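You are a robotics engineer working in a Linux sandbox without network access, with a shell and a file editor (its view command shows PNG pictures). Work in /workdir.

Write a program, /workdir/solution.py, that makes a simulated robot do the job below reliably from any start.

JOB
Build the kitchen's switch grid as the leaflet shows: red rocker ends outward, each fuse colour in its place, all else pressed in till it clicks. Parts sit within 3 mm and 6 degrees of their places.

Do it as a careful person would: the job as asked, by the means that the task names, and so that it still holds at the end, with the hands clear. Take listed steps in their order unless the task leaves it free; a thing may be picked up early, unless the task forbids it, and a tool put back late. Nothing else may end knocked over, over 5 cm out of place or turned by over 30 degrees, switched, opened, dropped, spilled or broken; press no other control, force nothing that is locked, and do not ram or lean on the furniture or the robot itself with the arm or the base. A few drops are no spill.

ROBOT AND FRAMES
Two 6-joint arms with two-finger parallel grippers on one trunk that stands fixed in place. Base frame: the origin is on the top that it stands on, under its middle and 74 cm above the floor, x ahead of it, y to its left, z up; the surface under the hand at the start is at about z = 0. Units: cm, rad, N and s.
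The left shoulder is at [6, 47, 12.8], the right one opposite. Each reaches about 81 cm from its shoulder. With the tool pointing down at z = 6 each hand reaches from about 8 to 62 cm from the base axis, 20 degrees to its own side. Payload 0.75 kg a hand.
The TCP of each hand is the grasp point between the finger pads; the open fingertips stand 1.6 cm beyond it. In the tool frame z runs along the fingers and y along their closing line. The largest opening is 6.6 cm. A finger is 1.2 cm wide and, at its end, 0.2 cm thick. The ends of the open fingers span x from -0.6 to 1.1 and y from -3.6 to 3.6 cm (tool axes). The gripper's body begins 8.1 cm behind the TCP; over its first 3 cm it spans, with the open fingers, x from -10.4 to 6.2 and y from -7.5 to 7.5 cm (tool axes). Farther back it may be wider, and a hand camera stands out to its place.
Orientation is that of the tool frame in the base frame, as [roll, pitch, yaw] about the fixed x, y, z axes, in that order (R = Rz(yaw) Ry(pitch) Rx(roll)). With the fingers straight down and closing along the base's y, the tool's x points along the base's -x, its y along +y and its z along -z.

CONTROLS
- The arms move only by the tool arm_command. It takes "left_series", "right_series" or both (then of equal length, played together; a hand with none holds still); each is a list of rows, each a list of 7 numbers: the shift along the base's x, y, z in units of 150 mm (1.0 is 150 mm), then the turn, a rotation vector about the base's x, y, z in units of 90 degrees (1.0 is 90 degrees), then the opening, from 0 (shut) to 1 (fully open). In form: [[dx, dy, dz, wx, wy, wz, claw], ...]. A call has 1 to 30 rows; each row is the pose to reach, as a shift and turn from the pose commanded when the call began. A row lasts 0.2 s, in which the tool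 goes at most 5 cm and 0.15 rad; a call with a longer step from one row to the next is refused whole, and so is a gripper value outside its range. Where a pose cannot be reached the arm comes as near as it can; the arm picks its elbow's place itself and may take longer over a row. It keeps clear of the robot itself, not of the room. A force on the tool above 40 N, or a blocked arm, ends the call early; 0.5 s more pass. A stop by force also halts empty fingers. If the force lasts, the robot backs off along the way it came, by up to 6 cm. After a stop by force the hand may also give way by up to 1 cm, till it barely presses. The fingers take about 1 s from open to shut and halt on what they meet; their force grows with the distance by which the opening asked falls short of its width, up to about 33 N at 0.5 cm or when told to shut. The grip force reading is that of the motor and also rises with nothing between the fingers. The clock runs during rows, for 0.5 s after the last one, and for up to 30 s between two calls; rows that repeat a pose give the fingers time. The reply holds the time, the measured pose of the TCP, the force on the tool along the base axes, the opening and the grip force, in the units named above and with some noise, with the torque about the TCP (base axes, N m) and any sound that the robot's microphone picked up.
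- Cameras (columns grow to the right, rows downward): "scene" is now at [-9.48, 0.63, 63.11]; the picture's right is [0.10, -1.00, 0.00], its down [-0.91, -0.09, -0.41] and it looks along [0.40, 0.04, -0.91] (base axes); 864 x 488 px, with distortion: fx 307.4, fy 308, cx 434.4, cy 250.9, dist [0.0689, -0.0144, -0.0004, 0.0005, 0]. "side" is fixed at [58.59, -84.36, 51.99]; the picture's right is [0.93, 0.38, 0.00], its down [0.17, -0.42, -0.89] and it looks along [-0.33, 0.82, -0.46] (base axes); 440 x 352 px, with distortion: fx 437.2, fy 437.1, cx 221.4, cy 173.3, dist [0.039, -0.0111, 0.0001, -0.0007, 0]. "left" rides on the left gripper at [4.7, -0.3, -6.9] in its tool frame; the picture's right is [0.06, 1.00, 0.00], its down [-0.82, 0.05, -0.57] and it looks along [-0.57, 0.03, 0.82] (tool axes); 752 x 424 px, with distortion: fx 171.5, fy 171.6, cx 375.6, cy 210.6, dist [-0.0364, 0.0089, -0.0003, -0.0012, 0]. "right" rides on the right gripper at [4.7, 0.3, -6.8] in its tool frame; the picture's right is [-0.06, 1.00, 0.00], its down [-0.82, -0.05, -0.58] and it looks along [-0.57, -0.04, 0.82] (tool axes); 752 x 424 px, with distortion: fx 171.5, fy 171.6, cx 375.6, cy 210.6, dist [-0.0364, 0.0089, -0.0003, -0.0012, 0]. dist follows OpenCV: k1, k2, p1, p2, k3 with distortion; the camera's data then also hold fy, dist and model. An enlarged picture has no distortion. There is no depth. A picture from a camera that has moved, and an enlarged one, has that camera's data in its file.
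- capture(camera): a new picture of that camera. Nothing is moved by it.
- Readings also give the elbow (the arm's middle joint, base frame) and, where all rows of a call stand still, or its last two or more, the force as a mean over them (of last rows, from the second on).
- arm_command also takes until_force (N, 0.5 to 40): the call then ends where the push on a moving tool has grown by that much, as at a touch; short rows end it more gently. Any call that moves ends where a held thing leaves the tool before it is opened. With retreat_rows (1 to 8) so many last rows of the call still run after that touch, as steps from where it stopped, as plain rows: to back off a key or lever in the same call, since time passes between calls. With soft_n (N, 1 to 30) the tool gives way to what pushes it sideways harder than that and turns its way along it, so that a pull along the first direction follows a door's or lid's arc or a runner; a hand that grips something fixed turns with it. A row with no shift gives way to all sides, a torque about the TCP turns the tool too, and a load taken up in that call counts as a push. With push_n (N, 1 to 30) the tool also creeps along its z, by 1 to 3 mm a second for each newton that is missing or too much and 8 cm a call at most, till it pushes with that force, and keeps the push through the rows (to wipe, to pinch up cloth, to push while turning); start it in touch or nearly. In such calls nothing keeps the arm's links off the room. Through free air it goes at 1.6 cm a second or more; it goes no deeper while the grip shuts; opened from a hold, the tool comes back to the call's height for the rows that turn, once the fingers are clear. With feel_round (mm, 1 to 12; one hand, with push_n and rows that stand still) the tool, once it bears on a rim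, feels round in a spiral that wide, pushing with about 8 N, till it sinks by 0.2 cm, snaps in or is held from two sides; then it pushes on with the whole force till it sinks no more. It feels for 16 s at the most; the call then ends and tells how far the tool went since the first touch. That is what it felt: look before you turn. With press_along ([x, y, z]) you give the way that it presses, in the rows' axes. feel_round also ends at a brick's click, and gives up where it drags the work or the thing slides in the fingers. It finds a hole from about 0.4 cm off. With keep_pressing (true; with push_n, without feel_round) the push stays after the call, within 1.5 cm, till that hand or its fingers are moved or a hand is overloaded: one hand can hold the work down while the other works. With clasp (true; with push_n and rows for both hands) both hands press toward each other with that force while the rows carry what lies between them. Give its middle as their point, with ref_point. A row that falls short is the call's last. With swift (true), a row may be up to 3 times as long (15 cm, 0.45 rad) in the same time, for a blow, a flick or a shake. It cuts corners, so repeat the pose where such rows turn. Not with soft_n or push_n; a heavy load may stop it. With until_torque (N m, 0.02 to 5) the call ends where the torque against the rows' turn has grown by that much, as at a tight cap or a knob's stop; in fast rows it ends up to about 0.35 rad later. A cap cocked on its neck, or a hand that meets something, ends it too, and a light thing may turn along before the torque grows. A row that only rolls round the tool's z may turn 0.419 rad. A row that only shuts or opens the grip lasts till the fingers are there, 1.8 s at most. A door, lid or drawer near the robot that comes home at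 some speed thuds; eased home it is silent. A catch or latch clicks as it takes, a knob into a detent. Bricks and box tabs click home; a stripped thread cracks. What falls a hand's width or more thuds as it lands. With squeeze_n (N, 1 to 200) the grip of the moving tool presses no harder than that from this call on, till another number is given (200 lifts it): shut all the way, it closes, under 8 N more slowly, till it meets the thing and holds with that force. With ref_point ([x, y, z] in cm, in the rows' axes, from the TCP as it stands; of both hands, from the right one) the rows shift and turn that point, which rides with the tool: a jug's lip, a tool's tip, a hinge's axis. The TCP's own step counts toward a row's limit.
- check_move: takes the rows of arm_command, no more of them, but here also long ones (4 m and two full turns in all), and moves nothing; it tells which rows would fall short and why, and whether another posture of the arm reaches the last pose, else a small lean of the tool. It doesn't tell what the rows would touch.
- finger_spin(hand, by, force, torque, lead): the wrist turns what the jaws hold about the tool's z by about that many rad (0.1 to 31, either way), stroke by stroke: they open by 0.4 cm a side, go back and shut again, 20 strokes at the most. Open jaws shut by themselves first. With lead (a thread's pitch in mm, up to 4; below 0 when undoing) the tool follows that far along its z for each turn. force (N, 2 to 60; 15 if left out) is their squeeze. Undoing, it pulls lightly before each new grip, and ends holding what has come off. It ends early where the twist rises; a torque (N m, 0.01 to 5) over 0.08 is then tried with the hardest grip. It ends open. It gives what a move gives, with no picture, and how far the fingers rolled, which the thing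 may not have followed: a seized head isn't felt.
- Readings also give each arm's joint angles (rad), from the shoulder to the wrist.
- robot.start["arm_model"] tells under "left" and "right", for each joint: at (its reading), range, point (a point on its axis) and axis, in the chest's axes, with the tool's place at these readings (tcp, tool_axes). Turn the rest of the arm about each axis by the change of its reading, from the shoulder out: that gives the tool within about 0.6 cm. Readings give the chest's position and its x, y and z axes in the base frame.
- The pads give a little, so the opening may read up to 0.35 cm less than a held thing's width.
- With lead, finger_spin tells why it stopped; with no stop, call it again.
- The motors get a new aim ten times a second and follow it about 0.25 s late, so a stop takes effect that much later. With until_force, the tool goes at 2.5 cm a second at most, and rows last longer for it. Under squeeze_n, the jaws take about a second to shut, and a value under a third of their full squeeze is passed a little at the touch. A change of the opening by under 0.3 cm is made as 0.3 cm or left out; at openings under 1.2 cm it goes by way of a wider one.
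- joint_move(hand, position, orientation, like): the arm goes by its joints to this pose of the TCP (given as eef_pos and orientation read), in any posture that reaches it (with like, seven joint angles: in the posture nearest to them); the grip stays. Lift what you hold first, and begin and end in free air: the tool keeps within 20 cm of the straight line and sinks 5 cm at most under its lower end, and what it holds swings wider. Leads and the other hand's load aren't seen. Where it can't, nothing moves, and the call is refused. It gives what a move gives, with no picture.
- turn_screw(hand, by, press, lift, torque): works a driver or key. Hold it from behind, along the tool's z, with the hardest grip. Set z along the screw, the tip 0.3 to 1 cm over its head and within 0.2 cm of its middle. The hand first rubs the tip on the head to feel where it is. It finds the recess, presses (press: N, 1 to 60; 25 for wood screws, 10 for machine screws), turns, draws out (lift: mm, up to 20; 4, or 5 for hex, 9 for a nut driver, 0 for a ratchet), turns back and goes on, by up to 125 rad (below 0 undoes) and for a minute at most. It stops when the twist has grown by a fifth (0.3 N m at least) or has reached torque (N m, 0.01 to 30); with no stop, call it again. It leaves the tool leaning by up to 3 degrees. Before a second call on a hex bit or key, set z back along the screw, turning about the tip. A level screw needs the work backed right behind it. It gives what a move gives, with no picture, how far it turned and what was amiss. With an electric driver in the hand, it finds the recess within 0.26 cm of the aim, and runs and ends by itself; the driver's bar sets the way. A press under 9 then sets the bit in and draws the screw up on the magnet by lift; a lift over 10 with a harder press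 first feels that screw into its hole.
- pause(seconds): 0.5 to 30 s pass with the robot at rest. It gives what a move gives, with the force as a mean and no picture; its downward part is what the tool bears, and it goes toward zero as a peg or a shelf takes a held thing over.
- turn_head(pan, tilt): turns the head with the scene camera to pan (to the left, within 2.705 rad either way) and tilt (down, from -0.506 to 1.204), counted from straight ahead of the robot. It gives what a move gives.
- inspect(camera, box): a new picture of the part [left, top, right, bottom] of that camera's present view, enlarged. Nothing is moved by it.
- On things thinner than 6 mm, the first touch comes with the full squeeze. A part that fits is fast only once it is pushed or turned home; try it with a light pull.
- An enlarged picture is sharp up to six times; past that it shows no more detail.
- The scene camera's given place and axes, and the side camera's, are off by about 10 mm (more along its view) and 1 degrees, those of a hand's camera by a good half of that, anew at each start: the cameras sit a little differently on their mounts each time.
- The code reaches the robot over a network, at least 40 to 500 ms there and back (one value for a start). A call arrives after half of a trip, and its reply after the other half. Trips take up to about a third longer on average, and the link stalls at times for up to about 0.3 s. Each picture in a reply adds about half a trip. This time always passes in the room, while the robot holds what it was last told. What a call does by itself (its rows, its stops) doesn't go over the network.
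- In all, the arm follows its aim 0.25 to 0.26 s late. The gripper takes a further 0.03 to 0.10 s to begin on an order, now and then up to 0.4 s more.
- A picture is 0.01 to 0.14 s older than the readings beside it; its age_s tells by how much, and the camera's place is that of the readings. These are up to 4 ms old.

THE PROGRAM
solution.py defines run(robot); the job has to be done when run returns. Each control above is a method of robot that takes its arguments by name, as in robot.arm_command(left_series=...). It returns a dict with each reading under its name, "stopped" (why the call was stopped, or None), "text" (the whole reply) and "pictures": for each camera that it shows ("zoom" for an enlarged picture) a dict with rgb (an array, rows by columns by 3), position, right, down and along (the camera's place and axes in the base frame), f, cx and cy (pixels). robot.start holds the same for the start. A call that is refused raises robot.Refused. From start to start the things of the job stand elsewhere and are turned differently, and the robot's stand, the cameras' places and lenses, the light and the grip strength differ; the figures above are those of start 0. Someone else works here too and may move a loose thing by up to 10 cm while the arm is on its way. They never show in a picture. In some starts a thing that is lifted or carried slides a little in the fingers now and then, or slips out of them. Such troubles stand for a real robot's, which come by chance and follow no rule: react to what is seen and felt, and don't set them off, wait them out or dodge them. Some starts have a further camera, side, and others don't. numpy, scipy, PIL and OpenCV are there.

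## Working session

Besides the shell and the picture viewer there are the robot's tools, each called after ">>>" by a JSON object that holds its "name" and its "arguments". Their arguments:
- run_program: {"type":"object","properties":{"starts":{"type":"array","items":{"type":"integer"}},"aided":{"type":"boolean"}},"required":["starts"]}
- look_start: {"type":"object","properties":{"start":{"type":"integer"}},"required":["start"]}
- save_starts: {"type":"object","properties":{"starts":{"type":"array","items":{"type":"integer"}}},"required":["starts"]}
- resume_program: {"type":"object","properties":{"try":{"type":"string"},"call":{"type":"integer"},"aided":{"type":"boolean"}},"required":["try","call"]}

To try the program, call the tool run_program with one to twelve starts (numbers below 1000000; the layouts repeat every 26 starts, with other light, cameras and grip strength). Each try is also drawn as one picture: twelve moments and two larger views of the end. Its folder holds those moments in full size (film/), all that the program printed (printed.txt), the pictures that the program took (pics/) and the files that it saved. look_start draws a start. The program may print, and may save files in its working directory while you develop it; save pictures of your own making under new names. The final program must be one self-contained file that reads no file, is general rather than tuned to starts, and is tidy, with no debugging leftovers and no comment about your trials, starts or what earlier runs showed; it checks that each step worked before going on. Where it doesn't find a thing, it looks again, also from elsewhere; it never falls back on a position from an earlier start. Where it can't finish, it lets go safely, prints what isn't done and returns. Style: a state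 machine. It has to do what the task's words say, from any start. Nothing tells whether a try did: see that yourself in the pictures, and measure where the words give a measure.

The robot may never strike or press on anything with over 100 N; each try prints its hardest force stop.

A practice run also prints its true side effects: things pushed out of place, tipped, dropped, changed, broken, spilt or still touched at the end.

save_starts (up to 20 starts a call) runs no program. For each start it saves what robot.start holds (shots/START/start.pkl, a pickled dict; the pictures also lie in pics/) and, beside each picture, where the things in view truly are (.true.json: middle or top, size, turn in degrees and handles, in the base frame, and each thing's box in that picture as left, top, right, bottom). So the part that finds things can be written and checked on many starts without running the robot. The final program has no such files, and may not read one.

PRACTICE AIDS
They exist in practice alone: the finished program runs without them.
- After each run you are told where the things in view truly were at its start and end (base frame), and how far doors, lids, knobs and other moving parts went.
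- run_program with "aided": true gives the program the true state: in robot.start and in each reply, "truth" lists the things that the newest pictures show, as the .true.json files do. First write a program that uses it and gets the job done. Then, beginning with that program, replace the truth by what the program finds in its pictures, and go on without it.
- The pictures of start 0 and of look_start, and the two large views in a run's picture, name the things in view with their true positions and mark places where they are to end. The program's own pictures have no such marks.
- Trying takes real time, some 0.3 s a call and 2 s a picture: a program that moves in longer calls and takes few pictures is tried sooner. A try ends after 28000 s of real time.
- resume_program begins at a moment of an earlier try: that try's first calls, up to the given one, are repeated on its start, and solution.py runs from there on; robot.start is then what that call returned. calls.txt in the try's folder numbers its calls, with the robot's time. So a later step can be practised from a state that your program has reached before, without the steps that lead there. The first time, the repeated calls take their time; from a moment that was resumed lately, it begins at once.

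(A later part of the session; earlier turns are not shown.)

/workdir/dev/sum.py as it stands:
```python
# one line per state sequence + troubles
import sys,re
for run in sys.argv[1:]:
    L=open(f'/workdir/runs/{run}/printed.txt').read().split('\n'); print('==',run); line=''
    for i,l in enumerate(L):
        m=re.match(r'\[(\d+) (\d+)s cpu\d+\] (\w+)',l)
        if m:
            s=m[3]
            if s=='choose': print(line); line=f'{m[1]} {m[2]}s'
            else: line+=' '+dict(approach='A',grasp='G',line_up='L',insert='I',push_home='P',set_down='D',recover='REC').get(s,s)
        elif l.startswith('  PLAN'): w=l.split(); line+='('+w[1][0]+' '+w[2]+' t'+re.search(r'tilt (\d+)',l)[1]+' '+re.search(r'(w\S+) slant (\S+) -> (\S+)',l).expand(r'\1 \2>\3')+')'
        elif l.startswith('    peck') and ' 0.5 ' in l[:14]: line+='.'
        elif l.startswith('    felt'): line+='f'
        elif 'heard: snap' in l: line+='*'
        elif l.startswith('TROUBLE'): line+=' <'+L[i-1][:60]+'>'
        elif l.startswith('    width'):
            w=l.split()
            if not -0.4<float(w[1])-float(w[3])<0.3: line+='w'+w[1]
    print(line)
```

>>> {"name": "run_program", "arguments": {"starts": [72,73,74,75,76,77,78,79,84,85,88,92], "aided": true}}

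```text
start 72: the program ran to its end; ended at 689 s after 460 calls; force stops 0; side effects: none; picture: runs/019_start72/film.png
truly, at the start (base frame, cm): switch housing middle [21.6, 3.3, 3.4], turned -73.0 degrees; fuse carrier middle [19.1, -11.1, 3.0], turned 74.0 degrees; fuse carrier middle [12.2, -20.0, 0.9], turned 129.0 degrees; fuse carrier middle [13.1, -24.5, 0.6], turned -65.0 degrees; fuse carrier middle [37.0, -6.2, 0.6], turned 95.0 degrees; cable grommet middle [30.4, 19.2, 2.0], turned -75.0 degrees; cable grommet middle [17.7, 16.7, 1.3], turned 0.0 degrees; grid frame middle [35.5, 29.5, 2.5], turned -90.0 degrees; switch module middle [20.5, 38.5, 2.4], turned -143.0 degrees; fuse holder middle [24.6, -18.5, 2.4], turned 32.0 degrees; switch module middle [37.8, 16.1, 1.9], turned -78.0 degrees; fuse holder middle [23.5, -33.3, 2.4], turned -152.0 degrees; switch module middle [16.6, 29.1, 2.4], turned 47.0 degrees; fuse holder middle [24.4, -25.2, 3.0], turned -90.0 degrees; switch module middle [36.9, 40.6, 2.4], turned 123.0 degrees; fuse holder middle [36.3, -35.6, 1.8], turned -85.0 degrees
truly, at the end (base frame, cm): switch housing middle [21.5, 3.1, 3.4], turned -73.0 degrees; fuse carrier middle [19.0, 0.9, 6.8], turned 107.0 degrees; fuse carrier middle [18.2, 3.5, 6.8], turned -73.0 degrees; fuse carrier middle [17.4, 6.3, 6.8], turned -74.0 degrees; fuse carrier middle [19.7, -1.9, 6.8], turned 107.0 degrees; cable grommet middle [22.5, -0.2, 2.2], turned -104.0 degrees; cable grommet middle [20.5, 6.4, 2.2], turned -53.0 degrees; grid frame middle [21.5, 3.1, 6.0], turned -73.0 degrees; switch module middle [24.9, 2.7, 6.0], turned -73.0 degrees; fuse holder middle [19.0, 0.9, 5.8], turned -73.0 degrees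; switch module middle [23.3, 8.0, 6.0], turned -73.0 degrees; fuse holder middle [18.1, 3.5, 5.8], turned -73.0 degrees; switch module middle [25.7, 0.0, 6.0], turned -73.0 degrees; fuse holder middle [19.8, -1.8, 5.8], turned -73.0 degrees; switch module middle [24.1, 5.3, 6.0], turned -73.0 degrees; fuse holder middle [17.3, 6.2, 5.8], turned -74.0 degrees
.3 5.9 7.9]
    peck [ 1.1 -0.  -0.1  0.5 -0.2 -0.2] [0.8 1.1 9.5]
    peck [-0.6 -0.4 -0.2  0.3 -0.1  0. ] [ 1.1  0.7 11.7]
[452 675s cpu76] check_seat
    orient right  blur 3 tries 0 sup 0.44 n 294 [0.1 0.8 1.7 0.5 3.4 1.3]
    orient right housing blur 2 tries 5 sup 0.42 n 74 [ 0.3 -1.  -0.5  0.9 -0.   2.7]
    housing [-0.3  0.9  0.3  0.   0.  -0.1]
    seat sup 0.53 q1.18 [-0.8  0.4  2.3 -0.6 -0.5  0.8]
[453 675s cpu76] press
    push 7 [-0.4 -1.3  1.6 -0.2  0.2 -0.1] [ 1.5  1.7 13.1] 0.0
    push 14 [-0.2 -1.1  1.4 -0.2 -0.1  0. ] [-0.5 -6.9 19.1] 0.0
   TEXT heard: snap
    push 21 [-0.5 -1.5  0.2 -0.3  0.   0. ] [-2.  -5.2 29.6] 0.0
[459 686s cpu77] choose
the switch grid is built

start 73: the program ran to its end; ended at 759 s after 599 calls; force stops 0; side effects: none; picture: runs/019_start73/film.png
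truly, at the start (base frame, cm): switch housing middle [35.6, -2.1, 3.4], turned 3.0 degrees; fuse carrier middle [36.9, -14.7, 0.9], turned -70.0 degrees; fuse carrier middle [15.7, -26.4, 0.6], turned 4.0 degrees; fuse carrier middle [15.1, -18.7, 0.6], turned -154.0 degrees; fuse carrier middle [25.9, -43.3, 0.6], turned 46.0 degrees; cable grommet middle [23.1, 14.8, 2.0], turned -163.0 degrees; cable grommet middle [46.3, 8.9, 0.8], turned 77.0 degrees; grid frame middle [40.5, 24.5, 2.5], turned -90.0 degrees; switch module middle [22.8, 29.6, 2.4], turned -150.0 degrees; fuse holder middle [28.7, -17.1, 2.4], turned -123.0 degrees; switch module middle [23.4, 38.1, 1.2], turned -90.0 degrees; fuse holder middle [46.3, -14.2, 1.7], turned 90.0 degrees; switch module middle [35.8, 37.9, 1.6], turned 90.0 degrees; fuse holder middle [41.2, -16.5, 2.4], turned -2.0 degrees; switch module middle [31.8, 11.4, 1.9], turned -80.0 degrees; fuse holder middle [36.6, -40.7, 1.9], turned -79.0 degrees
truly, at the end (base frame, cm): switch housing middle [35.2, -2.2, 3.4], turned 3.0 degrees; fuse carrier middle [31.1, -5.4, 6.8], turned -177.0 degrees; fuse carrier middle [34.0, -5.3, 6.8], turned -177.0 degrees; fuse carrier middle [36.8, -5.2, 6.8], turned 3.0 degrees; fuse carrier middle [39.5, -5.0, 6.8], turned 3.0 degrees; cable grommet middle [31.8, -2.3, 2.2], turned -118.0 degrees; cable grommet middle [38.6, -2.0, 2.2], turned 70.0 degrees; grid frame middle [35.2, -2.2, 6.0], turned 3.0 degrees; switch module middle [30.8, 0.7, 6.0], turned 3.0 degrees; fuse holder middle [31.2, -5.5, 5.8], turned -177.0 degrees; switch module middle [36.4, 1.0, 6.0], turned 3.0 degrees; fuse holder middle [39.5, -5.0, 5.8], turned 3.0 degrees; switch module middle [33.6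, 0.9, 6.0], turned 3.0 degrees; fuse holder middle [36.7, -5.2, 5.8], turned -177.0 degrees; switch module middle [39.2, 1.2, 6.0], turned 3.0 degrees; fuse holder middle [33.9, -5.3, 5.8], turned -177.0 degrees
right tool went since the first touch: [-0.43, -0.43, -0.02]
    felt [-4.5 -3.3 -1.7  1.5 -0.9  1.8] [2.6 0.7 6.3]
[589 746s cpu100] check_seat
    orient right  blur 3 tries 0 sup 0.42 n 162 [-0.5  0.1 -0.1  1.   1.2  1.9]
    orient right housing blur 3 tries 5 sup 0.44 n 67 [ 2.3  2.7  0.4  2.8 -0.9 -2.5]
    housing [-2.3 -3.  -0.2 -0.1  0.1  0.1]
    seat sup 0.56 q1.21 [-0.5  0.2  2.1 -0.  -0.   0.3]
[590 746s cpu101] press
    push 7 [-1.4 -2.   1.5 -0.1  0.2 -0. ] [-2.6 -4.  13.9] 0.0
    push 14 [-1.5 -2.   1.3 -0.3  0.4  0.1] [-6.1 -9.7 19. ] 0.0
   TEXT heard: snap
    push 21 [-1.8 -2.4 -0.1 -0.6  0.3  0. ] [-2.9 -3.8 30.6] 0.0
[598 756s cpu101] choose
the switch grid is built

start 74: the program ran to its end; ended at 712 s after 482 calls; force stops 1, the hardest at 40 N; side effects: none; picture: runs/019_start74/film.png
truly, at the start (base frame, cm): switch housing middle [31.1, 6.1, 3.4], turned -79.0 degrees; fuse carrier middle [16.3, -34.2, 1.8], turned -66.0 degrees; fuse carrier middle [36.4, -8.0, 0.9], turned 156.0 degrees; fuse carrier middle [29.5, -33.5, 3.0], turned 64.0 degrees; fuse carrier middle [31.5, -12.9, 3.0], turned -123.0 degrees; cable grommet middle [17.3, 18.3, 1.0], turned 158.0 degrees; cable grommet middle [17.3, 23.3, 2.0], turned 111.0 degrees; grid frame middle [36.1, 30.9, 2.5], turned -90.0 degrees; switch module middle [25.6, 40.5, 2.4], turned 1.0 degrees; fuse holder middle [25.4, -12.7, 2.4], turned 11.0 degrees; switch module middle [19.8, 32.9, 2.4], turned -103.0 degrees; fuse holder middle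 [23.6, -19.6, 3.0], turned -96.0 degrees; switch module middle [26.4, 21.6, 2.4], turned 91.0 degrees; fuse holder middle [13.4, -23.1, 1.8], turned 174.0 degrees; switch module middle [18.8, 39.6, 2.4], turned 146.0 degrees; fuse holder middle [24.1, -35.0, 2.0], turned -88.0 degrees
truly, at the end (base frame, cm): switch housing middle [31.0, 6.2, 3.4], turned -79.0 degrees; fuse carrier middle [27.2, 9.7, 6.8], turned 101.0 degrees; fuse carrier middle [27.7, 7.0, 6.8], turned -78.0 degrees; fuse carrier middle [28.3, 4.2, 6.8], turned -79.0 degrees; fuse carrier middle [28.8, 1.5, 6.8], turned 99.0 degrees; cable grommet middle [31.7, 2.9, 2.2], turned 159.0 degrees; cable grommet middle [30.4, 9.5, 2.2], turned 122.0 degrees; grid frame middle [31.0, 6.2, 6.0], turned -79.0 degrees; switch module middle [33.8, 8.2, 6.0], turned -79.0 degrees; fuse holder middle [28.3, 4.2, 5.8], turned -79.0 degrees; switch module middle [34.3, 5.4, 6.0], turned -79.0 degrees; fuse holder middle [28.8, 1.5, 5.8], turned -79.0 degrees; switch module middle [33.3, 10.9, 6.0], turned -79.0 degrees; fuse holder middle [27.7, 7.0, 5.8], turned -78.0 degrees; switch module middle [34.9, 2.7, 6.0], turned -78.0 degrees; fuse holder middle [27.2, 9.7, 5.8], turned -79.0 degrees
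1 -0.6 -0.4  2.7 -3.3  3. ]
    orient right housing blur 2 tries 0 sup 0.48 n 87 [-0.3 -0.2  0.2  0.4  0.6 -1.9]
    housing [ 0.3  0.1 -0.2 -0.  -0.   0.1]
    seat sup 0.50 q1.03 [-0.6 -0.4  1.4  0.1 -0.3 -0.1]
[474 698s cpu78] press
    push 7 [ 0.2 -2.4  1.5 -0.3 -0.1  0. ] [3.8 6.2 8.9] 0.0
    push 14 [ 0.3 -2.   1.4 -0.1 -0.1  0. ] [ 1.7  0.4 18.2] 0.0
    push 21 [ 0.1 -1.7  0.6 -0.4  0.   0.1] [-3.1 -7.4 23.1] 0.0
   TEXT heard: snap | stops so far: 1, the hardest at 40 N | stopped in row 2 (right hand): the force on the tool passed its limit at 40 N (the readings are from after the stop); the commanded pose is now the measured one
[481 709s cpu78] choose
the switch grid is built

start 75: the program ran to its end; ended at 539 s after 436 calls; force stops 0; side effects: none; picture: runs/019_start75/film.png
truly, at the start (base frame, cm): switch housing middle [32.7, 8.2, 3.4], turned -94.0 degrees; fuse carrier middle [21.2, -26.0, 3.0], turned 42.0 degrees; fuse carrier middle [17.0, -13.1, 0.6], turned 12.0 degrees; fuse carrier middle [27.8, -24.2, 3.0], turned -167.0 degrees; fuse carrier middle [27.6, -6.3, 3.0], turned -69.0 degrees; cable grommet middle [39.9, 45.5, 2.0], turned 172.0 degrees; cable grommet middle [16.9, 23.5, 0.8], turned 172.0 degrees; grid frame middle [40.5, 34.5, 2.5], turned -90.0 degrees; switch module middle [27.1, 44.8, 2.4], turned 131.0 degrees; fuse holder middle [27.9, -31.0, 1.7], turned -93.0 degrees; switch module middle [29.6, 35.8, 2.4], turned -99.0 degrees; fuse holder middle [34.8, -2.7, 1.8], turned 101.0 degrees; switch module middle [38.7, 24.1, 2.4], turned -105.0 degrees; fuse holder middle [21.7, -5.8, 2.3], turned 106.0 degrees; switch module middle [23.1, 34.3, 2.4], turned 114.0 degrees; fuse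 holder middle [29.4, -14.7, 2.4], turned -2.0 degrees
truly, at the end (base frame, cm): switch housing middle [32.7, 8.2, 3.4], turned -93.0 degrees; fuse carrier middle [29.8, 12.6, 6.8], turned -93.0 degrees; fuse carrier middle [29.6, 9.8, 6.8], turned -93.0 degrees; fuse carrier middle [29.5, 7.0, 6.8], turned -93.0 degrees; fuse carrier middle [29.3, 4.2, 6.8], turned -93.0 degrees; cable grommet middle [32.8, 11.6, 2.2], turned 106.0 degrees; cable grommet middle [32.5, 4.8, 2.2], turned -134.0 degrees; grid frame middle [32.7, 8.2, 6.0], turned -93.0 degrees; switch module middle [36.0, 12.2, 6.0], turned -93.0 degrees; fuse holder middle [29.6, 9.8, 5.8], turned -93.0 degrees; switch module middle [35.5, 3.9, 6.0], turned -93.0 degrees; fuse holder middle [29.3, 4.2, 5.8], turned 87.0 degrees; switch module middle [35.8, 9.4, 6.0], turned -93.0 degrees; fuse holder middle [29.8, 12.6, 5.8], turned 87.0 degrees; switch module middle [35.7, 6.7, 6.0], turned -93.0 degrees; fuse holder middle [29.5, 7.0, 5.8], turned -93.0 degrees
]
    over [ 1.1  0.6 -3.1 -0.4  0.2  0.1]
[424 523s cpu82] lay_plate
    peck [ 0.2  0.4 -0.9  0.3 -0.2  0.2] [2.  2.5 6.1]
[426 526s cpu82] check_seat
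    orient right  blur 3 tries 0 sup 0.73 n 227 [-0.5  0.3  0.2  2.2 -2.5 -0.8]
    orient right housing blur 2 tries 0 sup 0.50 n 91 [ 0.3 -0.5 -0.4 -0.6  1.5 -1.2]
    housing [-0.1  0.7  0.4  0.  -0.   0.1]
    seat sup 0.54 q1.04 [0.7 0.1 0.7 0.4 0.1 0.2]
[427 526s cpu82] press
    push 7 [-0.5 -2.3  1.9 -0.3  0.3 -0.1] [-1.6 -4.3 11.1] 0.0
    push 14 [-0.5 -2.5  1.6 -0.4  0.3  0. ] [-1.7 -2.3 17.4] 0.0
   TEXT heard: snap
    push 21 [-0.7 -3.   0.5 -0.6  0.3  0. ] [-0.1 -0.4 25.9] 0.0
[435 537s cpu82] choose
the switch grid is built

start 76: the program ran to its end; ended at 601 s after 482 calls; force stops 2, the hardest at 40 N; side effects: none; picture: runs/019_start76/film.png
truly, at the start (base frame, cm): switch housing middle [36.7, 8.3, 3.4], turned -91.0 degrees; fuse carrier middle [23.6, -1.4, 0.6], turned 45.0 degrees; fuse carrier middle [15.1, -18.2, 0.6], turned -176.0 degrees; fuse carrier middle [35.3, -2.9, 0.6], turned -105.0 degrees; fuse carrier middle [28.3, -2.6, 0.6], turned -101.0 degrees; cable grommet middle [41.3, 44.8, 2.0], turned -70.0 degrees; cable grommet middle [29.9, 23.9, 2.0], turned 114.0 degrees; grid frame middle [40.5, 34.5, 2.5], turned -90.0 degrees; switch module middle [24.8, 25.6, 2.4], turned 148.0 degrees; fuse holder middle [29.4, -9.4, 3.0], turned -90.0 degrees; switch module middle [20.0, 35.2, 2.1], turned -173.0 degrees; fuse holder middle [17.1, -27.8, 1.8], turned -170.0 degrees; switch module middle [21.5, 45.7, 2.4], turned 90.0 degrees; fuse holder middle [29.4, -20.2, 3.0], turned -90.0 degrees; switch module middle [35.9, 21.5, 2.0], turned -71.0 degrees; fuse holder middle [29.4, -25.6, 3.0], turned -90.0 degrees
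truly, at the end (base frame, cm): switch housing middle [36.5, 8.1, 3.4], turned -92.0 degrees; fuse carrier middle [33.4, 6.8, 6.8], turned 88.0 degrees; fuse carrier middle [33.4, 9.6, 6.8], turned 89.0 degrees; fuse carrier middle [33.5, 12.4, 6.8], turned -91.0 degrees; fuse carrier middle [33.3, 4.0, 6.8], turned -92.0 degrees; cable grommet middle [36.6, 11.5, 2.2], turned -132.0 degrees; cable grommet middle [36.4, 4.7, 2.2], turned 96.0 degrees; grid frame middle [36.5, 8.1, 6.0], turned -91.0 degrees; switch module middle [39.6, 9.4, 6.0], turned -92.0 degrees; fuse holder middle [33.3, 6.8, 5.8], turned -92.0 degrees; switch module middle [39.4, 3.8, 6.0], turned -91.0 degrees; fuse holder middle [33.3, 4.0, 5.8], turned 88.0 degrees; switch module middle [39.7, 12.3, 6.0], turned -92.0 degrees; fuse holder middle [33.5, 12.4, 5.8], turned 89.0 degrees; switch module middle [39.5, 6.6, 6.0], turned -91.0 degrees; fuse holder middle [33.4, 9.6, 5.8], turned -91.0 degrees
l went since the first touch: [0.08, 0.01, -0.05] | stops so far: 2, the hardest at 40 N
    felt [ 0.2  1.  -3.   0.4  0.1 -1.9] [ 1.6 -0.4 10.5]
[475 591s cpu88] check_seat
    orient left  blur 3 tries 0 sup 0.63 n 198 [-0.1  0.3  0.5 -2.4 -1.  -0.6]
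    orient left housing blur 2 tries 0 sup 0.47 n 87 [ 0.   0.2  0.1  0.1 -0.5  3.4]
    housing [-0.1 -0.2 -0.1 -0.   0.  -0.2]
    seat sup 0.59 q1.11 [-0.7  0.   1.9 -0.1 -0.2 -0.1]
[476 591s cpu88] press
    push 7 [-1.1  1.8  1.2  0.1  0.   0.2] [-0.1  0.8 19.2] 0.0
   TEXT heard: snap | stops so far: 2, the hardest at 40 N
    push 14 [-1.2  1.8  0.2  0.4  0.3  0.2] [-6.   7.5 23. ] 0.0
[481 598s cpu88] choose
the switch grid is built

start 77: the program ran to its end; ended at 830 s after 596 calls; force stops 1, the hardest at 42 N; side effects: none; picture: runs/019_start77/film.png
truly, at the start (base frame, cm): switch housing middle [28.8, -5.6, 3.4], turned -179.0 degrees; fuse carrier middle [30.3, -33.7, 3.0], turned 40.0 degrees; fuse carrier middle [31.2, -18.0, 0.6], turned -140.0 degrees; fuse carrier middle [21.1, -43.9, 3.0], turned 102.0 degrees; fuse carrier middle [22.0, -17.7, 0.6], turned -58.0 degrees; cable grommet middle [45.2, 7.1, 1.2], turned -16.0 degrees; cable grommet middle [38.1, 29.2, 2.0], turned 7.0 degrees; grid frame middle [40.5, 19.5, 2.5], turned -90.0 degrees; switch module middle [33.3, 32.3, 2.0], turned 97.0 degrees; fuse holder middle [29.2, -24.6, 3.0], turned -91.0 degrees; switch module middle [26.8, 19.8, 2.4], turned 16.0 degrees; fuse holder middle [29.1, -30.0, 3.0], turned -91.0 degrees; switch module middle [21.2, 8.0, 2.3], turned -128.0 degrees; fuse holder middle [38.3, -19.4, 1.7], turned 89.0 degrees; switch module middle [20.0, 24.9, 2.1], turned -171.0 degrees; fuse holder middle [29.1, -43.0, 2.4], turned 55.0 degrees
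truly, at the end (base frame, cm): switch housing middle [30.9, -5.6, 3.4], turned 179.0 degrees; fuse carrier middle [35.1, -2.6, 6.8], turned -2.0 degrees; fuse carrier middle [32.3, -2.6, 6.8], turned 179.0 degrees; fuse carrier middle [29.5, -2.6, 6.8], turned -1.0 degrees; fuse carrier middle [26.8, -2.5, 6.8], turned 179.0 degrees; cable grommet middle [34.3, -5.7, 2.2], turned -108.0 degrees; cable grommet middle [27.5, -5.6, 2.2], turned 37.0 degrees; grid frame middle [30.9, -5.6, 6.0], turned 179.0 degrees; switch module middle [29.4, -8.7, 6.0], turned 179.0 degrees; fuse holder middle [35.2, -2.6, 5.8], turned 179.0 degrees; switch module middle [26.7, -8.7, 6.0], turned 179.0 degrees; fuse holder middle [32.4, -2.6, 5.8], turned 179.0 degrees; switch module middle [32.3, -8.7, 6.0], turned 178.0 degrees; fuse holder middle [26.8, -2.5, 5.8], turned -1.0 degrees; switch module middle [35.1, -8.8, 6.0], turned 179.0 degrees; fuse holder middle [29.6, -2.5, 5.8], turned 179.0 degrees
 cpu123] lay_plate
    peck [-0.8  0.1 -0.8  0.2  0.   0.2] [-1.4  0.   7.4]
[588 819s cpu123] check_seat
    orient right  blur 3 tries 0 sup 0.75 n 245 [-1.3  0.1  0.2  0.3 -1.1  0.7]
    orient right housing blur 2 tries 0 sup 0.42 n 69 [ 0.7  0.5  0.   0.1 -0.5  1. ]
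    housing [-0.8 -0.5  0.  -0.   0.  -0.1]
    seat sup 0.56 q1.22 [ 0.4  0.2  1.3 -0.   0.3  0.1]
[589 819s cpu123] press
    push 7 [-0.1 -1.2  1.2 -0.3  0.2  0.1] [ 0.7 -0.5 16.8] 0.0
    push 14 [-0.1 -1.1  1.2  0.  -0.   0.1] [ 1.5  0.9 18.6] 0.0
   TEXT heard: snap | stops so far: 1, the hardest at 42 N
    push 21 [-0.1 -1.5 -0.  -0.2 -0.1  0.1] [-3.9 -7.8 26.8] 0.0
[595 828s cpu123] choose
the switch grid is built

start 78: the program ran to its end; ended at 584 s after 461 calls; force stops 0; side effects: none; picture: runs/019_start78/film.png
truly, at the start (base frame, cm): switch housing middle [25.8, -1.3, 3.4], turned 114.0 degrees; fuse carrier middle [42.9, -37.5, 3.0], turned 156.0 degrees; fuse carrier middle [47.6, -16.1, 3.0], turned 25.0 degrees; fuse carrier middle [24.6, -14.0, 0.9], turned -180.0 degrees; fuse carrier middle [16.3, -28.3, 0.6], turned -70.0 degrees; cable grommet middle [27.5, 26.1, 2.0], turned -87.0 degrees; cable grommet middle [18.9, 20.4, 1.3], turned -88.0 degrees; grid frame middle [39.3, 26.7, 2.5], turned -86.0 degrees; switch module middle [28.1, 36.1, 2.4], turned -21.0 degrees; fuse holder middle [27.5, -14.6, 1.8], turned 90.0 degrees; switch module middle [45.3, 13.8, 1.9], turned -98.0 degrees; fuse holder middle [29.4, -24.8, 3.0], turned -90.0 degrees; switch module middle [21.3, 36.9, 2.4], turned -25.0 degrees; fuse holder middle [27.4, -29.5, 2.4], turned -96.0 degrees; switch module middle [25.8, 20.2, 2.4], turned 5.0 degrees; fuse holder middle [29.7, -40.5, 1.8], turned -90.0 degrees
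truly, at the end (base frame, cm): switch housing middle [25.8, -1.3, 3.4], turned 114.0 degrees; fuse carrier middle [28.0, 1.2, 6.8], turned -66.0 degrees; fuse carrier middle [29.1, -1.3, 6.8], turned 113.0 degrees; fuse carrier middle [30.3, -3.9, 6.8], turned 114.0 degrees; fuse carrier middle [26.8, 3.8, 6.8], turned -66.0 degrees; cable grommet middle [24.4, 1.8, 2.2], turned -108.0 degrees; cable grommet middle [26.9, -4.4, 2.7], turned 164.0 degrees; grid frame middle [25.8, -1.3, 6.0], turned 114.0 degrees; switch module middle [21.2, 1.3, 6.0], turned 114.0 degrees; fuse holder middle [30.3, -3.8, 5.8], turned -66.0 degrees; switch module middle [22.4, -1.3, 6.0], turned 114.0 degrees; fuse holder middle [28.0, 1.3, 5.8], turned -66.0 degrees; switch module middle [24.7, -6.4, 6.0], turned 114.0 degrees; fuse holder middle [29.2, -1.3, 5.8], turned -66.0 degrees; switch module middle [23.5, -3.8, 6.0], turned 114.0 degrees; fuse holder middle [26.9, 3.8, 5.8], turned -66.0 degrees
-0.5  1.3 -1.8  0.   0.  -0.2]
[451 570s cpu76] lay_plate
    peck [ 0.3  0.1  2.   0.5 -0.4 -0.2] [ 0.   0.1 12.4]
[453 573s cpu76] check_seat
    orient right  blur 3 tries 0 sup 0.51 n 309 [-1.6  0.3 -0.2 -0.6 -6.3  2.8]
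    orient right housing blur 2 tries 0 sup 0.54 n 72 [ 0.7 -0.5 -0.2 -0.3  0.2 -2.6]
    housing [-0.6  0.4  0.1  0.   0.   0.1]
    seat sup 0.56 q1.18 [-0.3  0.4  0.7 -0.5  0.1 -0. ]
[454 573s cpu77] press
    push 7 [-0.4 -1.4  2.  -0.  -0.   0. ] [-2.1 -2.2 16.1] 0.0
    push 14 [-0.3 -1.3  1.9 -0.  -0.   0.1] [-3.2 -6.4 21.3] 0.0
   TEXT heard: snap
    push 21 [-0.6 -1.5  0.7 -0.2 -0.1  0.1] [ -4.1 -10.9  27.8] 0.0
[460 581s cpu77] choose
the switch grid is built

start 79: the program ran to its end; ended at 688 s after 414 calls; force stops 0; side effects: none; picture: runs/019_start79/film.png
truly, at the start (base frame, cm): switch housing middle [27.8, 8.1, 3.4], turned -1.0 degrees; fuse carrier middle [31.5, -33.0, 0.6], turned 123.0 degrees; fuse carrier middle [41.9, -6.6, 3.0], turned 115.0 degrees; fuse carrier middle [16.1, -25.8, 0.6], turned -94.0 degrees; fuse carrier middle [21.1, -5.0, 1.8], turned -179.0 degrees; cable grommet middle [38.9, 44.7, 2.0], turned -72.0 degrees; cable grommet middle [42.7, 19.0, 0.8], turned 140.0 degrees; grid frame middle [40.1, 34.5, 2.5], turned -90.0 degrees; switch module middle [24.1, 45.7, 2.4], turned -16.0 degrees; fuse holder middle [29.4, -9.4, 3.0], turned -90.0 degrees; switch module middle [35.2, 20.7, 1.2], turned -85.0 degrees; fuse holder middle [29.4, -14.8, 3.0], turned -90.0 degrees; switch module middle [26.4, 33.7, 2.4], turned 16.0 degrees; fuse holder middle [29.4, -20.2, 3.0], turned -90.0 degrees; switch module middle [19.3, 23.3, 2.0], turned 180.0 degrees; fuse holder middle [29.4, -25.6, 3.0], turned -90.0 degrees
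truly, at the end (base frame, cm): switch housing middle [27.7, 8.1, 3.4], turned -1.0 degrees; fuse carrier middle [23.4, 5.0, 6.8], turned 179.0 degrees; fuse carrier middle [26.3, 5.0, 6.8], turned -1.0 degrees; fuse carrier middle [29.0, 5.0, 6.8], turned 179.0 degrees; fuse carrier middle [31.9, 4.9, 6.8], turned 180.0 degrees; cable grommet middle [24.3, 8.1, 2.2], turned -90.0 degrees; cable grommet middle [31.1, 8.0, 2.2], turned -34.0 degrees; grid frame middle [27.7, 8.1, 6.0], turned -1.0 degrees; switch module middle [26.4, 11.1, 6.0], turned -1.0 degrees; fuse holder middle [31.9, 4.9, 5.8], turned -1.0 degrees; switch module middle [23.5, 11.2, 6.0], turned -1.0 degrees; fuse holder middle [23.5, 5.0, 5.8], turned 179.0 degrees; switch module middle [32.0, 11.1, 6.0], turned 0.0 degrees; fuse holder middle [26.3, 5.0, 5.8], turned -1.0 degrees; switch module middle [29.2, 11.1, 6.0], turned -1.0 degrees; fuse holder middle [29.1, 4.9, 5.8], turned 179.0 degrees
ay_plate
    peck [ 1.1 -0.1  0.1  0.5 -0.2 -0.1] [0.6 1.9 8.4]
    peck [ 0.6 -0.  -0.6  0.6 -0.4 -0.1] [4.3 6.8 7.4]
[404 670s cpu72] check_seat
    orient right  blur 4 tries 0 sup 0.79 n 111 [-0.1 -0.2  0.1  0.4  0.3 -0. ]
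    orient right housing blur 3 tries 5 sup 0.36 n 84 [ 0.1 -0.1 -0.3  0.1  0.1 -0.2]
    housing [-0.1  0.2  0.1  0.   0.   0. ]
    seat sup 0.57 q1.17 [-0.5  0.5  0.9 -0.2 -1.  -0. ]
[405 670s cpu73] press
    push 7 [ 0.8 -2.2  1.8 -0.1 -0.1 -0.1] [ 1.7  7.1 10.6] 0.0
    push 14 [ 0.8 -1.9  1.7 -0.1 -0.1 -0.2] [-0.9 -5.9 15.2] 0.0
   TEXT heard: snap
    push 21 [ 1.  -2.4  0.8 -0.1  0.  -0.3] [-0.7 -7.  24.3] 0.0
[412 683s cpu73] choose
the switch grid is built

start 84: the program ran to its end; ended at 689 s after 500 calls; force stops 0; side effects: none; picture: runs/019_start84/film.png
truly, at the start (base frame, cm): switch housing middle [35.5, -1.8, 3.4], turned 108.0 degrees; fuse carrier middle [23.2, -40.0, 1.8], turned -46.0 degrees; fuse carrier middle [35.0, -16.3, 3.0], turned -73.0 degrees; fuse carrier middle [41.4, -38.5, 3.0], turned -143.0 degrees; fuse carrier middle [41.4, -16.6, 3.0], turned 33.0 degrees; cable grommet middle [32.3, 35.0, 2.0], turned -94.0 degrees; cable grommet middle [40.8, 35.4, 2.0], turned 178.0 degrees; grid frame middle [40.5, 24.5, 2.5], turned -90.0 degrees; switch module middle [29.7, 28.3, 2.4], turned -41.0 degrees; fuse holder middle [29.4, -19.4, 3.0], turned -90.0 degrees; switch module middle [20.5, 37.0, 1.9], turned 86.0 degrees; fuse holder middle [29.4, -24.8, 3.0], turned -90.0 degrees; switch module middle [22.7, 14.9, 2.4], turned 123.0 degrees; fuse holder middle [29.4, -30.2, 3.0], turned -90.0 degrees; switch module middle [35.7, 11.6, 1.8], turned -90.0 degrees; fuse holder middle [19.1, -24.1, 1.8], turned -148.0 degrees
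truly, at the end (base frame, cm): switch housing middle [35.2, -2.3, 3.4], turned 106.0 degrees; fuse carrier middle [39.3, -5.4, 6.8], turned 106.0 degrees; fuse carrier middle [38.6, -2.7, 6.8], turned 106.0 degrees; fuse carrier middle [37.7, -0.1, 6.8], turned -74.0 degrees; fuse carrier middle [37.0, 2.6, 6.8], turned -74.0 degrees; cable grommet middle [36.1, -5.5, 2.2], turned 71.0 degrees; cable grommet middle [34.2, 1.0, 2.2], turned 148.0 degrees; grid frame middle [35.2, -2.3, 6.0], turned 106.0 degrees; switch module middle [31.8, -1.8, 6.0], turned 106.0 degrees; fuse holder middle [39.3, -5.5, 5.8], turned 106.0 degrees; switch module middle [32.6, -4.5, 6.0], turned 106.0 degrees; fuse holder middle [37.8, -0.1, 5.8], turned 106.0 degrees; switch module middle [33.4, -7.2, 6.0], turned 106.0 degrees; fuse holder middle [38.5, -2.8, 5.8], turned 106.0 degrees; switch module middle [31.0, 0.9, 6.0], turned 106.0 degrees; fuse holder middle [37.0, 2.6, 5.8], turned -74.0 degrees
 5.9]
    peck [ 0.9 -0.2 -0.8  0.3 -0.2 -0.1] [2.7 5.4 6.8]
    peck [ 0.5 -0.2 -0.9  0.2 -0.2 -0.1] [ 2.   2.7 10.3]
[491 673s cpu84] check_seat
    orient right  blur 4 tries 0 sup 0.47 n 240 [-0.2  0.3  0.  -0.9  0.6 -0.4]
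    orient right housing blur 2 tries 4 sup 0.47 n 73 [ 0.6  0.6  0.4  1.  -1.  -7.4]
    housing [-0.6 -0.9 -0.3 -0.   0.   0.4]
    seat sup 0.58 q1.20 [ 0.7 -0.2  1.8  0.9  0.3 -0.2]
[492 673s cpu85] press
    push 7 [-0.7 -1.1  1.5  0.1  0.2 -0.1] [ 1.9  4.2 10.9] 0.0
    push 14 [-0.6 -1.1  1.3  0.   0.3 -0.1] [-3.7 -7.4 18.7] 0.0
   TEXT heard: snap
    push 21 [-0.6 -1.4  0.3 -0.4  0.6 -0.1] [-4.9 -8.7 24.9] 0.0
[499 686s cpu85] choose
the switch grid is built

start 85: the program ran to its end; ended at 679 s after 517 calls; force stops 0; side effects: none; picture: runs/019_start85/film.png
truly, at the start (base frame, cm): switch housing middle [32.9, -1.8, 3.4], turned -91.0 degrees; fuse carrier middle [29.1, -26.4, 3.0], turned -7.0 degrees; fuse carrier middle [27.0, -17.4, 3.0], turned 14.0 degrees; fuse carrier middle [21.1, -34.9, 3.0], turned -38.0 degrees; fuse carrier middle [14.9, -28.5, 0.9], turned -111.0 degrees; cable grommet middle [39.2, 9.0, 0.8], turned 81.0 degrees; cable grommet middle [19.9, 19.0, 1.0], turned 7.0 degrees; grid frame middle [40.5, 24.5, 2.5], turned -90.0 degrees; switch module middle [27.4, 29.8, 2.4], turned -37.0 degrees; fuse holder middle [29.4, -22.1, 2.4], turned 105.0 degrees; switch module middle [34.0, 10.7, 1.2], turned 102.0 degrees; fuse holder middle [36.3, -38.8, 2.4], turned 118.0 degrees; switch module middle [36.3, 37.7, 1.9], turned 65.0 degrees; fuse holder middle [29.0, -32.5, 2.4], turned 138.0 degrees; switch module middle [25.4, 19.7, 2.4], turned 88.0 degrees; fuse holder middle [36.0, -14.5, 2.0], turned 79.0 degrees
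truly, at the end (base frame, cm): switch housing middle [32.8, -1.9, 3.4], turned -91.0 degrees; fuse carrier middle [29.8, 2.3, 6.8], turned 89.0 degrees; fuse carrier middle [29.7, -0.5, 6.8], turned 88.0 degrees; fuse carrier middle [29.6, -3.2, 6.8], turned -91.0 degrees; fuse carrier middle [29.6, -6.0, 6.8], turned 89.0 degrees; cable grommet middle [32.7, -5.3, 2.2], turned -61.0 degrees; cable grommet middle [32.9, 1.5, 2.2], turned 124.0 degrees; grid frame middle [32.8, -1.9, 6.0], turned -91.0 degrees; switch module middle [35.9, -0.6, 6.0], turned -92.0 degrees; fuse holder middle [29.6, -6.0, 5.8], turned -91.0 degrees; switch module middle [35.8, -6.2, 6.0], turned -91.0 degrees; fuse holder middle [29.7, -0.4, 5.8], turned -92.0 degrees; switch module middle [36.0, 2.2, 6.0], turned -91.0 degrees; fuse holder middle [29.7, -3.2, 5.8], turned -91.0 degrees; switch module middle [35.8, -3.4, 6.0], turned -92.0 degrees; fuse holder middle [29.8, 2.4, 5.8], turned -91.0 degrees
2.9 12.4]
    peck [-0.3 -1.2  1.3  0.4 -0.2 -0.1] [ 1.9  2.6 14.3]
    peck [-0.3 -1.1  1.   0.3 -0.3  0.1] [ 0.7  1.8 13.2]
    peck [-0.1  0.7  1.3  0.1 -0.2  0.2] [ 0.6 -0.3 11.9]
[509 668s cpu92] check_seat
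    orient right  blur 4 tries 0 sup 0.62 n 246 [-0.5 -0.2 -1.5 -0.5 -2.6 -4.8]
    orient right housing blur 2 tries 0 sup 0.52 n 75 [-0.6  0.   0.7  0.3 -0.4  6.3]
    housing [ 0.5 -0.2 -0.5 -0.   0.  -0.3]
    seat sup 0.60 q1.17 [-0.3 -0.6  1.1  0.6 -0.4 -0.1]
[510 668s cpu92] press
    push 7 [-1.1 -0.6  2.4 -0.3  0.2  0. ] [-0.3  1.  14.2] 0.0
   TEXT heard: snap
    push 14 [-1.5 -0.6  1.4 -0.2  0.2  0. ] [-0.1  1.5 19.4] 0.0
[516 676s cpu92] choose
the switch grid is built

start 88: the program ran to its end; ended at 508 s after 427 calls; force stops 0; side effects: none; picture: runs/019_start88/film.png
truly, at the start (base frame, cm): switch housing middle [25.0, 7.5, 3.4], turned -82.0 degrees; fuse carrier middle [16.9, -11.6, 0.6], turned -96.0 degrees; fuse carrier middle [30.1, -30.6, 0.9], turned 67.0 degrees; fuse carrier middle [33.1, -27.9, 3.0], turned -114.0 degrees; fuse carrier middle [38.2, -7.7, 3.0], turned -172.0 degrees; cable grommet middle [31.7, 46.9, 1.2], turned -177.0 degrees; cable grommet middle [34.9, 23.3, 2.0], turned 176.0 degrees; grid frame middle [40.5, 34.5, 2.5], turned -90.0 degrees; switch module middle [26.1, 42.9, 2.4], turned -149.0 degrees; fuse holder middle [29.0, -9.1, 3.0], turned -94.0 degrees; switch module middle [36.2, 45.3, 2.4], turned 20.0 degrees; fuse holder middle [28.7, -14.5, 3.0], turned -94.0 degrees; switch module middle [24.0, 24.8, 2.4], turned -11.0 degrees; fuse holder middle [28.3, -19.9, 3.0], turned -94.0 degrees; switch module middle [21.6, 32.4, 2.4], turned 143.0 degrees; fuse holder middle [37.7, -28.9, 2.4], turned 1.0 degrees
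truly, at the end (base frame, cm): switch housing middle [16.9, 5.9, 3.4], turned -84.0 degrees; fuse carrier middle [13.4, 9.7, 6.8], turned -84.0 degrees; fuse carrier middle [13.7, 7.0, 6.8], turned 97.0 degrees; fuse carrier middle [13.9, 4.1, 6.8], turned -84.0 degrees; fuse carrier middle [14.3, 1.3, 6.8], turned 96.0 degrees; cable grommet middle [17.3, 2.5, 2.2], turned -31.0 degrees; cable grommet middle [16.5, 9.3, 2.2], turned 152.0 degrees; grid frame middle [16.9, 5.9, 6.0], turned -84.0 degrees; switch module middle [20.2, 4.9, 6.0], turned -84.0 degrees; fuse holder middle [13.7, 7.0, 5.8], turned -83.0 degrees; switch module middle [19.5, 10.4, 6.0], turned -84.0 degrees; fuse holder middle [14.0, 4.2, 5.8], turned -84.0 degrees; switch module middle [19.8, 7.7, 6.0], turned -84.0 degrees; fuse holder middle [14.3, 1.4, 5.8], turned -84.0 degrees; switch module middle [20.4, 2.0, 6.0], turned -84.0 degrees; fuse holder middle [13.3, 9.7, 5.8], turned -83.0 degrees
r [ 0.2 -0.1 -0.3  0.1  0.4 -0.1]
[417 494s cpu75] lay_plate
    peck [ 0.1 -0.  -1.   0.3  0.1 -0.1] [ 0.8  4.8 11.2]
[419 497s cpu75] check_seat
    orient right  blur 3 tries 0 sup 0.54 n 327 [ 0.3  0.3  0.1  0.9  1.  -1.7]
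    orient right housing blur 2 tries 0 sup 0.47 n 72 [-0.3  0.4 -0.9 -0.3 -0.8  4.2]
    housing [ 0.3 -0.4  0.6  0.   0.  -0.2]
    seat sup 0.55 q1.11 [-0.6 -0.3  0.8  0.7 -0.3  0.1]
[420 497s cpu76] press
    push 7 [-0.3 -1.2  0.9 -0.3  0.5 -0.1] [-0.9 -2.1 12.5] 0.0
    push 14 [-0.3 -1.1  0.9  0.   0.2 -0. ] [ 0.6 -0.9 18.8] 0.0
   TEXT heard: snap
    push 21 [-0.4 -1.1  0.  -0.3  0.2 -0.1] [-1.  -8.6 25.4] 0.0
[426 505s cpu76] choose
the switch grid is built

start 92: the program ran to its end; ended at 641 s after 419 calls; force stops 0; side effects: none; picture: runs/019_start92/film.png
truly, at the start (base frame, cm): switch housing middle [38.3, 6.4, 3.4], turned -89.0 degrees; fuse carrier middle [39.2, -28.7, 3.0], turned 101.0 degrees; fuse carrier middle [23.8, -9.4, 3.0], turned -90.0 degrees; fuse carrier middle [24.9, -35.1, 0.9], turned 25.0 degrees; fuse carrier middle [21.4, -14.7, 3.0], turned -157.0 degrees; cable grommet middle [21.5, 44.8, 2.0], turned -169.0 degrees; cable grommet middle [21.3, 28.2, 2.0], turned 49.0 degrees; grid frame middle [40.5, 34.5, 2.5], turned -90.0 degrees; switch module middle [34.6, 47.2, 2.0], turned 93.0 degrees; fuse holder middle [44.5, -6.7, 2.4], turned -101.0 degrees; switch module middle [36.8, 24.3, 2.4], turned -100.0 degrees; fuse holder middle [29.4, -14.8, 3.0], turned -90.0 degrees; switch module middle [23.2, 36.8, 2.4], turned -139.0 degrees; fuse holder middle [29.4, -20.2, 3.0], turned -90.0 degrees; switch module middle [29.2, 26.4, 3.2], turned -90.0 degrees; fuse holder middle [29.4, -25.6, 3.0], turned -90.0 degrees
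truly, at the end (base frame, cm): switch housing middle [38.2, 6.5, 3.4], turned -89.0 degrees; fuse carrier middle [35.2, 5.0, 6.8], turned -89.0 degrees; fuse carrier middle [35.1, 7.9, 6.8], turned -89.0 degrees; fuse carrier middle [35.0, 10.6, 6.8], turned -89.0 degrees; fuse carrier middle [35.2, 2.2, 6.8], turned -89.0 degrees; cable grommet middle [38.2, 9.9, 2.2], turned 162.0 degrees; cable grommet middle [38.3, 3.1, 2.2], turned 21.0 degrees; grid frame middle [38.2, 6.5, 6.0], turned -89.0 degrees; switch module middle [41.4, 2.3, 6.0], turned -89.0 degrees; fuse holder middle [35.1, 10.6, 5.8], turned -89.0 degrees; switch module middle [41.3, 5.1, 6.0], turned -89.0 degrees; fuse holder middle [35.2, 2.2, 5.8], turned -89.0 degrees; switch module middle [41.3, 10.7, 6.0], turned -89.0 degrees; fuse holder middle [35.2, 5.0, 5.8], turned -89.0 degrees; switch module middle [41.3, 7.9, 6.0], turned -89.0 degrees; fuse holder middle [35.1, 7.8, 5.8], turned -89.0 degrees
   over [-0.5  1.1  1.9  0.1 -0.1 -0.1]
[406 617s cpu86] lay_plate
    peck [-0.2  0.2 -0.1  0.5 -0.3 -0.1] [1.8 2.8 2.8]
[408 621s cpu86] check_seat
    orient right  blur 4 tries 2 sup 0.37 n 289 [ 0.4 -0.3  0.1  1.4  2.5  0.1]
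    orient right housing blur 2 tries 0 sup 0.55 n 50 [ 0.2  0.  -0.  -0.3  0.7 -0.2]
    housing [-0.1 -0.   0.   0.  -0.   0. ]
    seat sup 0.65 q1.27 [-0.1  0.2  1.6  0.2  0.2  0.5]
[409 621s cpu87] press
    push 7 [ 0.3 -3.4  2.2 -0.3 -0.5  0.3] [3.7 4.3 9.9] 0.0
    push 14 [ 0.4 -3.   2.2 -0.2 -0.2  0.2] [-4.6 -5.9 16.1] 0.0
   TEXT heard: snap
    push 21 [ 0.5 -3.8  1.1 -0.5 -0.1  0.3] [ 1.9  1.8 27. ] 0.0
[418 638s cpu87] choose
the switch grid is built
```

```bash
cd /workdir; python dev/sum.py 019_start78 | head -8 | cut -c1-400; grep -n "pop" runs/019_start*/printed.txt | head; awk '/\] choose/{n++} n>=1&&n<=4' runs/019_start78/printed.txt | grep -v "orient" | cut -c1-170 | head -90
```

```text
== 019_start78
 begin calibrate
31 55s A(l grommet t0 w2.6 0>0) G L I. P*
45 72s A(l grommet t132 w2.6 22>-28)(l grommet t17 w2.6 12>14) G L I... L replan(l grommet t17 w2.6 -22>-6) L I. P check_seat press check_seat press check_seat
88 121s A(l frame t0 w2.1 0>0) G L I. P*
106 144s A(l switch t86 w4.6 -37>49) G D
116 158s A(l switch t0 w3.4 0>0) G L I. P*
129 173s A(l switch t85 w4.6 -34>56) G D
[31 55s cpu30] choose
[31 55s cpu31] approach
  PLAN left grommet [28.2 25.8  2. ] tilt 0 w2.6 slant 0 -> 0 seat [24.9  1.5  2. ] cost 0.0
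    variants [('grommet', 7.49)]
    examine 1 grommet q1.27 sup0.58 spill0.12 tilt 0 False rise -0.00 [ 0.   0.2  0.1 -0.   0.  -0. ]
[33 58s cpu32] grasp
    landed [ 0.2 -0.2  0.1 -0.   0.4  0.2] [ 0.1 -1.3  1.7]
    width 2.45 of 2.60 [ 0.4 -0.3  1.   0.2  0.3  0.3]
[36 63s cpu32] line_up
    housing [-0.1  0.4  0.  -0.   0.   0. ]
    hold sup 0.51 (0.51) n 86 [-0.3 -0.1  0.5 -0.   0.   0. ]
    over [-3.  -1.  -0.3  0.3  0.1 -0.1]
    housing [-0.1  0.  -0.  -0.   0.  -0. ]
    hold sup 0.48 (0.48) n 86 [ 0.3 -0.  -0.3 -0.   0.2 -0. ]
    over [ 0.5  0.8 -0.8  0.4  0.2  0. ]
[40 66s cpu32] insert
    peck 0.5 [ 0.1  0.4 -5.4] [ 1.  -1.3  9.6]
[41 68s cpu32] push_home
    push 7 [ 0.3  0.2  0.6  0.1  0.1 -0.1] [ 1.7 -3.  12. ] 2.45
    push 14 [ 0.3 -0.1  0.4 -0.1 -0.1 -0.1] [ 0.7 -1.6 22.1] 2.45
   TEXT heard: snap
    push 21 [-0.  -0.1 -0.6  0.1  0.  -0.1] [-1.5  3.2 28.7] 2.45
[45 72s cpu32] choose
[45 72s cpu33] approach
  PLAN left grommet [19.4 20.1  1.4] tilt 132 w2.6 slant 22 -> -28 spot [15.  18.   1.3] cost 7.2
    variants [('grommet', 5.92)]
    examine 1 grommet q1.15 sup0.40 spill0.12 tilt 17 False rise -0.09 [  -2.4    2.    -6.2 -105.8   86.8   82.7]
  PLAN left grommet [19.4 20.3  0.9] tilt 17 w2.6 slant 12 -> 14 seat [27.6 -4.7  2. ] cost 0.9
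[47 75s cpu35] grasp
    landed [ 0.5 -0.6 -0.1 -0.2  0.4  0.1] [ 0.9 -0.9  2. ]
    width 2.56 of 2.60 [-0.1  0.2  1.3 -0.4  0.3 -0.1]
[50 81s cpu35] line_up
    housing [ 0.1 -0.  -0.  -0.  -0.1 -0. ]
    hold sup 0.33 (0.33) n 80 [ 0.2  0.1 -0.2  0.1  0.  -0. ]
    over [-2.3  1.1 -3.1  0.4 -0.2 -0. ]
    housing [ 0.1  0.2 -0.  -0.   0.1  0.1]
    hold sup 0.24 (0.24) n 80 [ 0.6 -0.2  0.1 -0.1 -0.4  0. ]
    over [-1.8  0.7 -3.   0.2 -0.5 -0.4]
[54 84s cpu36] insert
    peck 0.5 [ 0.4  0.4 -2.7] [-3.4  6.7  8.2]
    peck 0.95 [ 0.3  0.1 -2.7] [-1.5  4.  15.6]
    peck 0.5 [ 0.3  0.  -2.5] [-1.2  0.   8.9]
    peck 0.95 [ 0.4 -0.  -2.5] [-2.5  5.2 12.8]
    peck 0.5 [-0.7 -0.7 -1.6] [0.6 2.9 6.6]
    peck 0.95 [ 1.1 -1.3 -2.6] [-0.4  1.8 13.8]
[63 93s cpu36] line_up
    housing [-0.   0.1 -0.  -0.  -0.  -0.1]
    hold sup 0.40 (0.32) n 88 [ -1.    0.2   0.7   0.1 -19.5  -0. ]
[65 95s cpu36] replan
  PLAN left grommet [19.4 20.3  0.9] tilt 17 w2.6 slant -22 -> -6 seat [27.6 -4.7  2. ] cost 0.2
[65 95s cpu36] line_up
    housing [-0.1 -0.3  0.   0.   0.1  0. ]
    hold sup 0.38 (0.38) n 88 [-0.1  0.1  0.1  0.1  0.1  0. ]
    over [-2.1  1.8 -0.2 -0.1 -0.3  0.1]
    housing [-0.1 -0.1  0.   0.   0.  -0. ]
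    hold sup 0.36 (0.36) n 88 [-0.2 -0.1  0.2 -0.1  0.2 -0. ]
    over [ 0.3  1.4 -0.   0.1  0.  -0. ]
[69 100s cpu37] insert
    peck 0.5 [-0.2 -0.3 -4.3] [0.8 1.6 9. ]
[70 101s cpu37] push_home
    push 7 [-0.2 -0.2  1.7 -0.2 -0.2 -0. ] [-1.6  5.  12.2] 2.56
    push 14 [-0.3 -0.2  1.6  0.1 -0.2  0. ] [-1.3  5.2 19.4] 2.56
    push 21 [-0.4 -0.3  1.6 -0.2 -0.2 -0.1] [ 0.2 -6.1 32.3] 2.56
    push 23 [-0.6 -0.3  1.6 -0.2 -0.2 -0.4] [-2.9  6.4 30.7] 2.56
    push 27 [-0.7 -0.4  1.4 -0.1 -0.2 -0.2] [-4.2  9.5 34.3] 2.56
[76 108s cpu37] check_seat
    housing [ 0.1  0.2 -0.  -0.   0.1  0. ]
    seat sup 0.42 q0.86 [-0.5  0.4  1.4  0.  -0.1  0. ]
[77 108s cpu37] press
    push 7 [-1.7  0.9 12.3 -0.6 -0.3  0.2] [-2.5  4.9 20.4] 0.0
[81 115s cpu37] check_seat
    housing [ 0.3  0.3 -0.  -0.  -0.1  0. ]
    seat sup 0.25 q0.47 [ 0.6 -0.8  1.4  0.1  0.  -0. ]
[82 115s cpu37] press
    push 7 [-0.5 -1.5 12.6 -1.  -0.5 -0.1] [ 0.6 -1.2 24. ] 0.0
[87 121s cpu37] check_seat
    housing [-0.1 -0.  -0.  -0.  -0.1  0. ]
    seat sup 0.28 q0.50 [ 0.7 -1.   1.3  0.2  0.  -0. ]
[88 121s cpu37] choose
[88 121s cpu38] approach
  PLAN left frame [40.  26.3  2.5] tilt 0 w2.1 slant 0 -> 0 seat [26.2 -1.6  6.4] cost 0.4
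    turned False
    examine 1 frame sup [0.58 0.44 0.48] [ 0.  0. -0.  0. -0. -0.]
[90 126s cpu38] grasp
    landed [ 0.2  1.6  0.5 -0.4 -0.3  0.2] [0.8 0.1 2. ]
    width 2.05 of 2.10 [ 0.3  1.7  2.  -0.3 -0.2  0.1]
[93 129s cpu38] line_up
    housing [ 0.2  0.5  0.1  0.  -0.1  0.2]
    hold sup 0.56 (0.56) n 347 [ 1.  -0.   0.2  0.5  0.3 -0.3]
    over [-3.7 -0.4 -2.1  0.1  0.5 -0.1]
```

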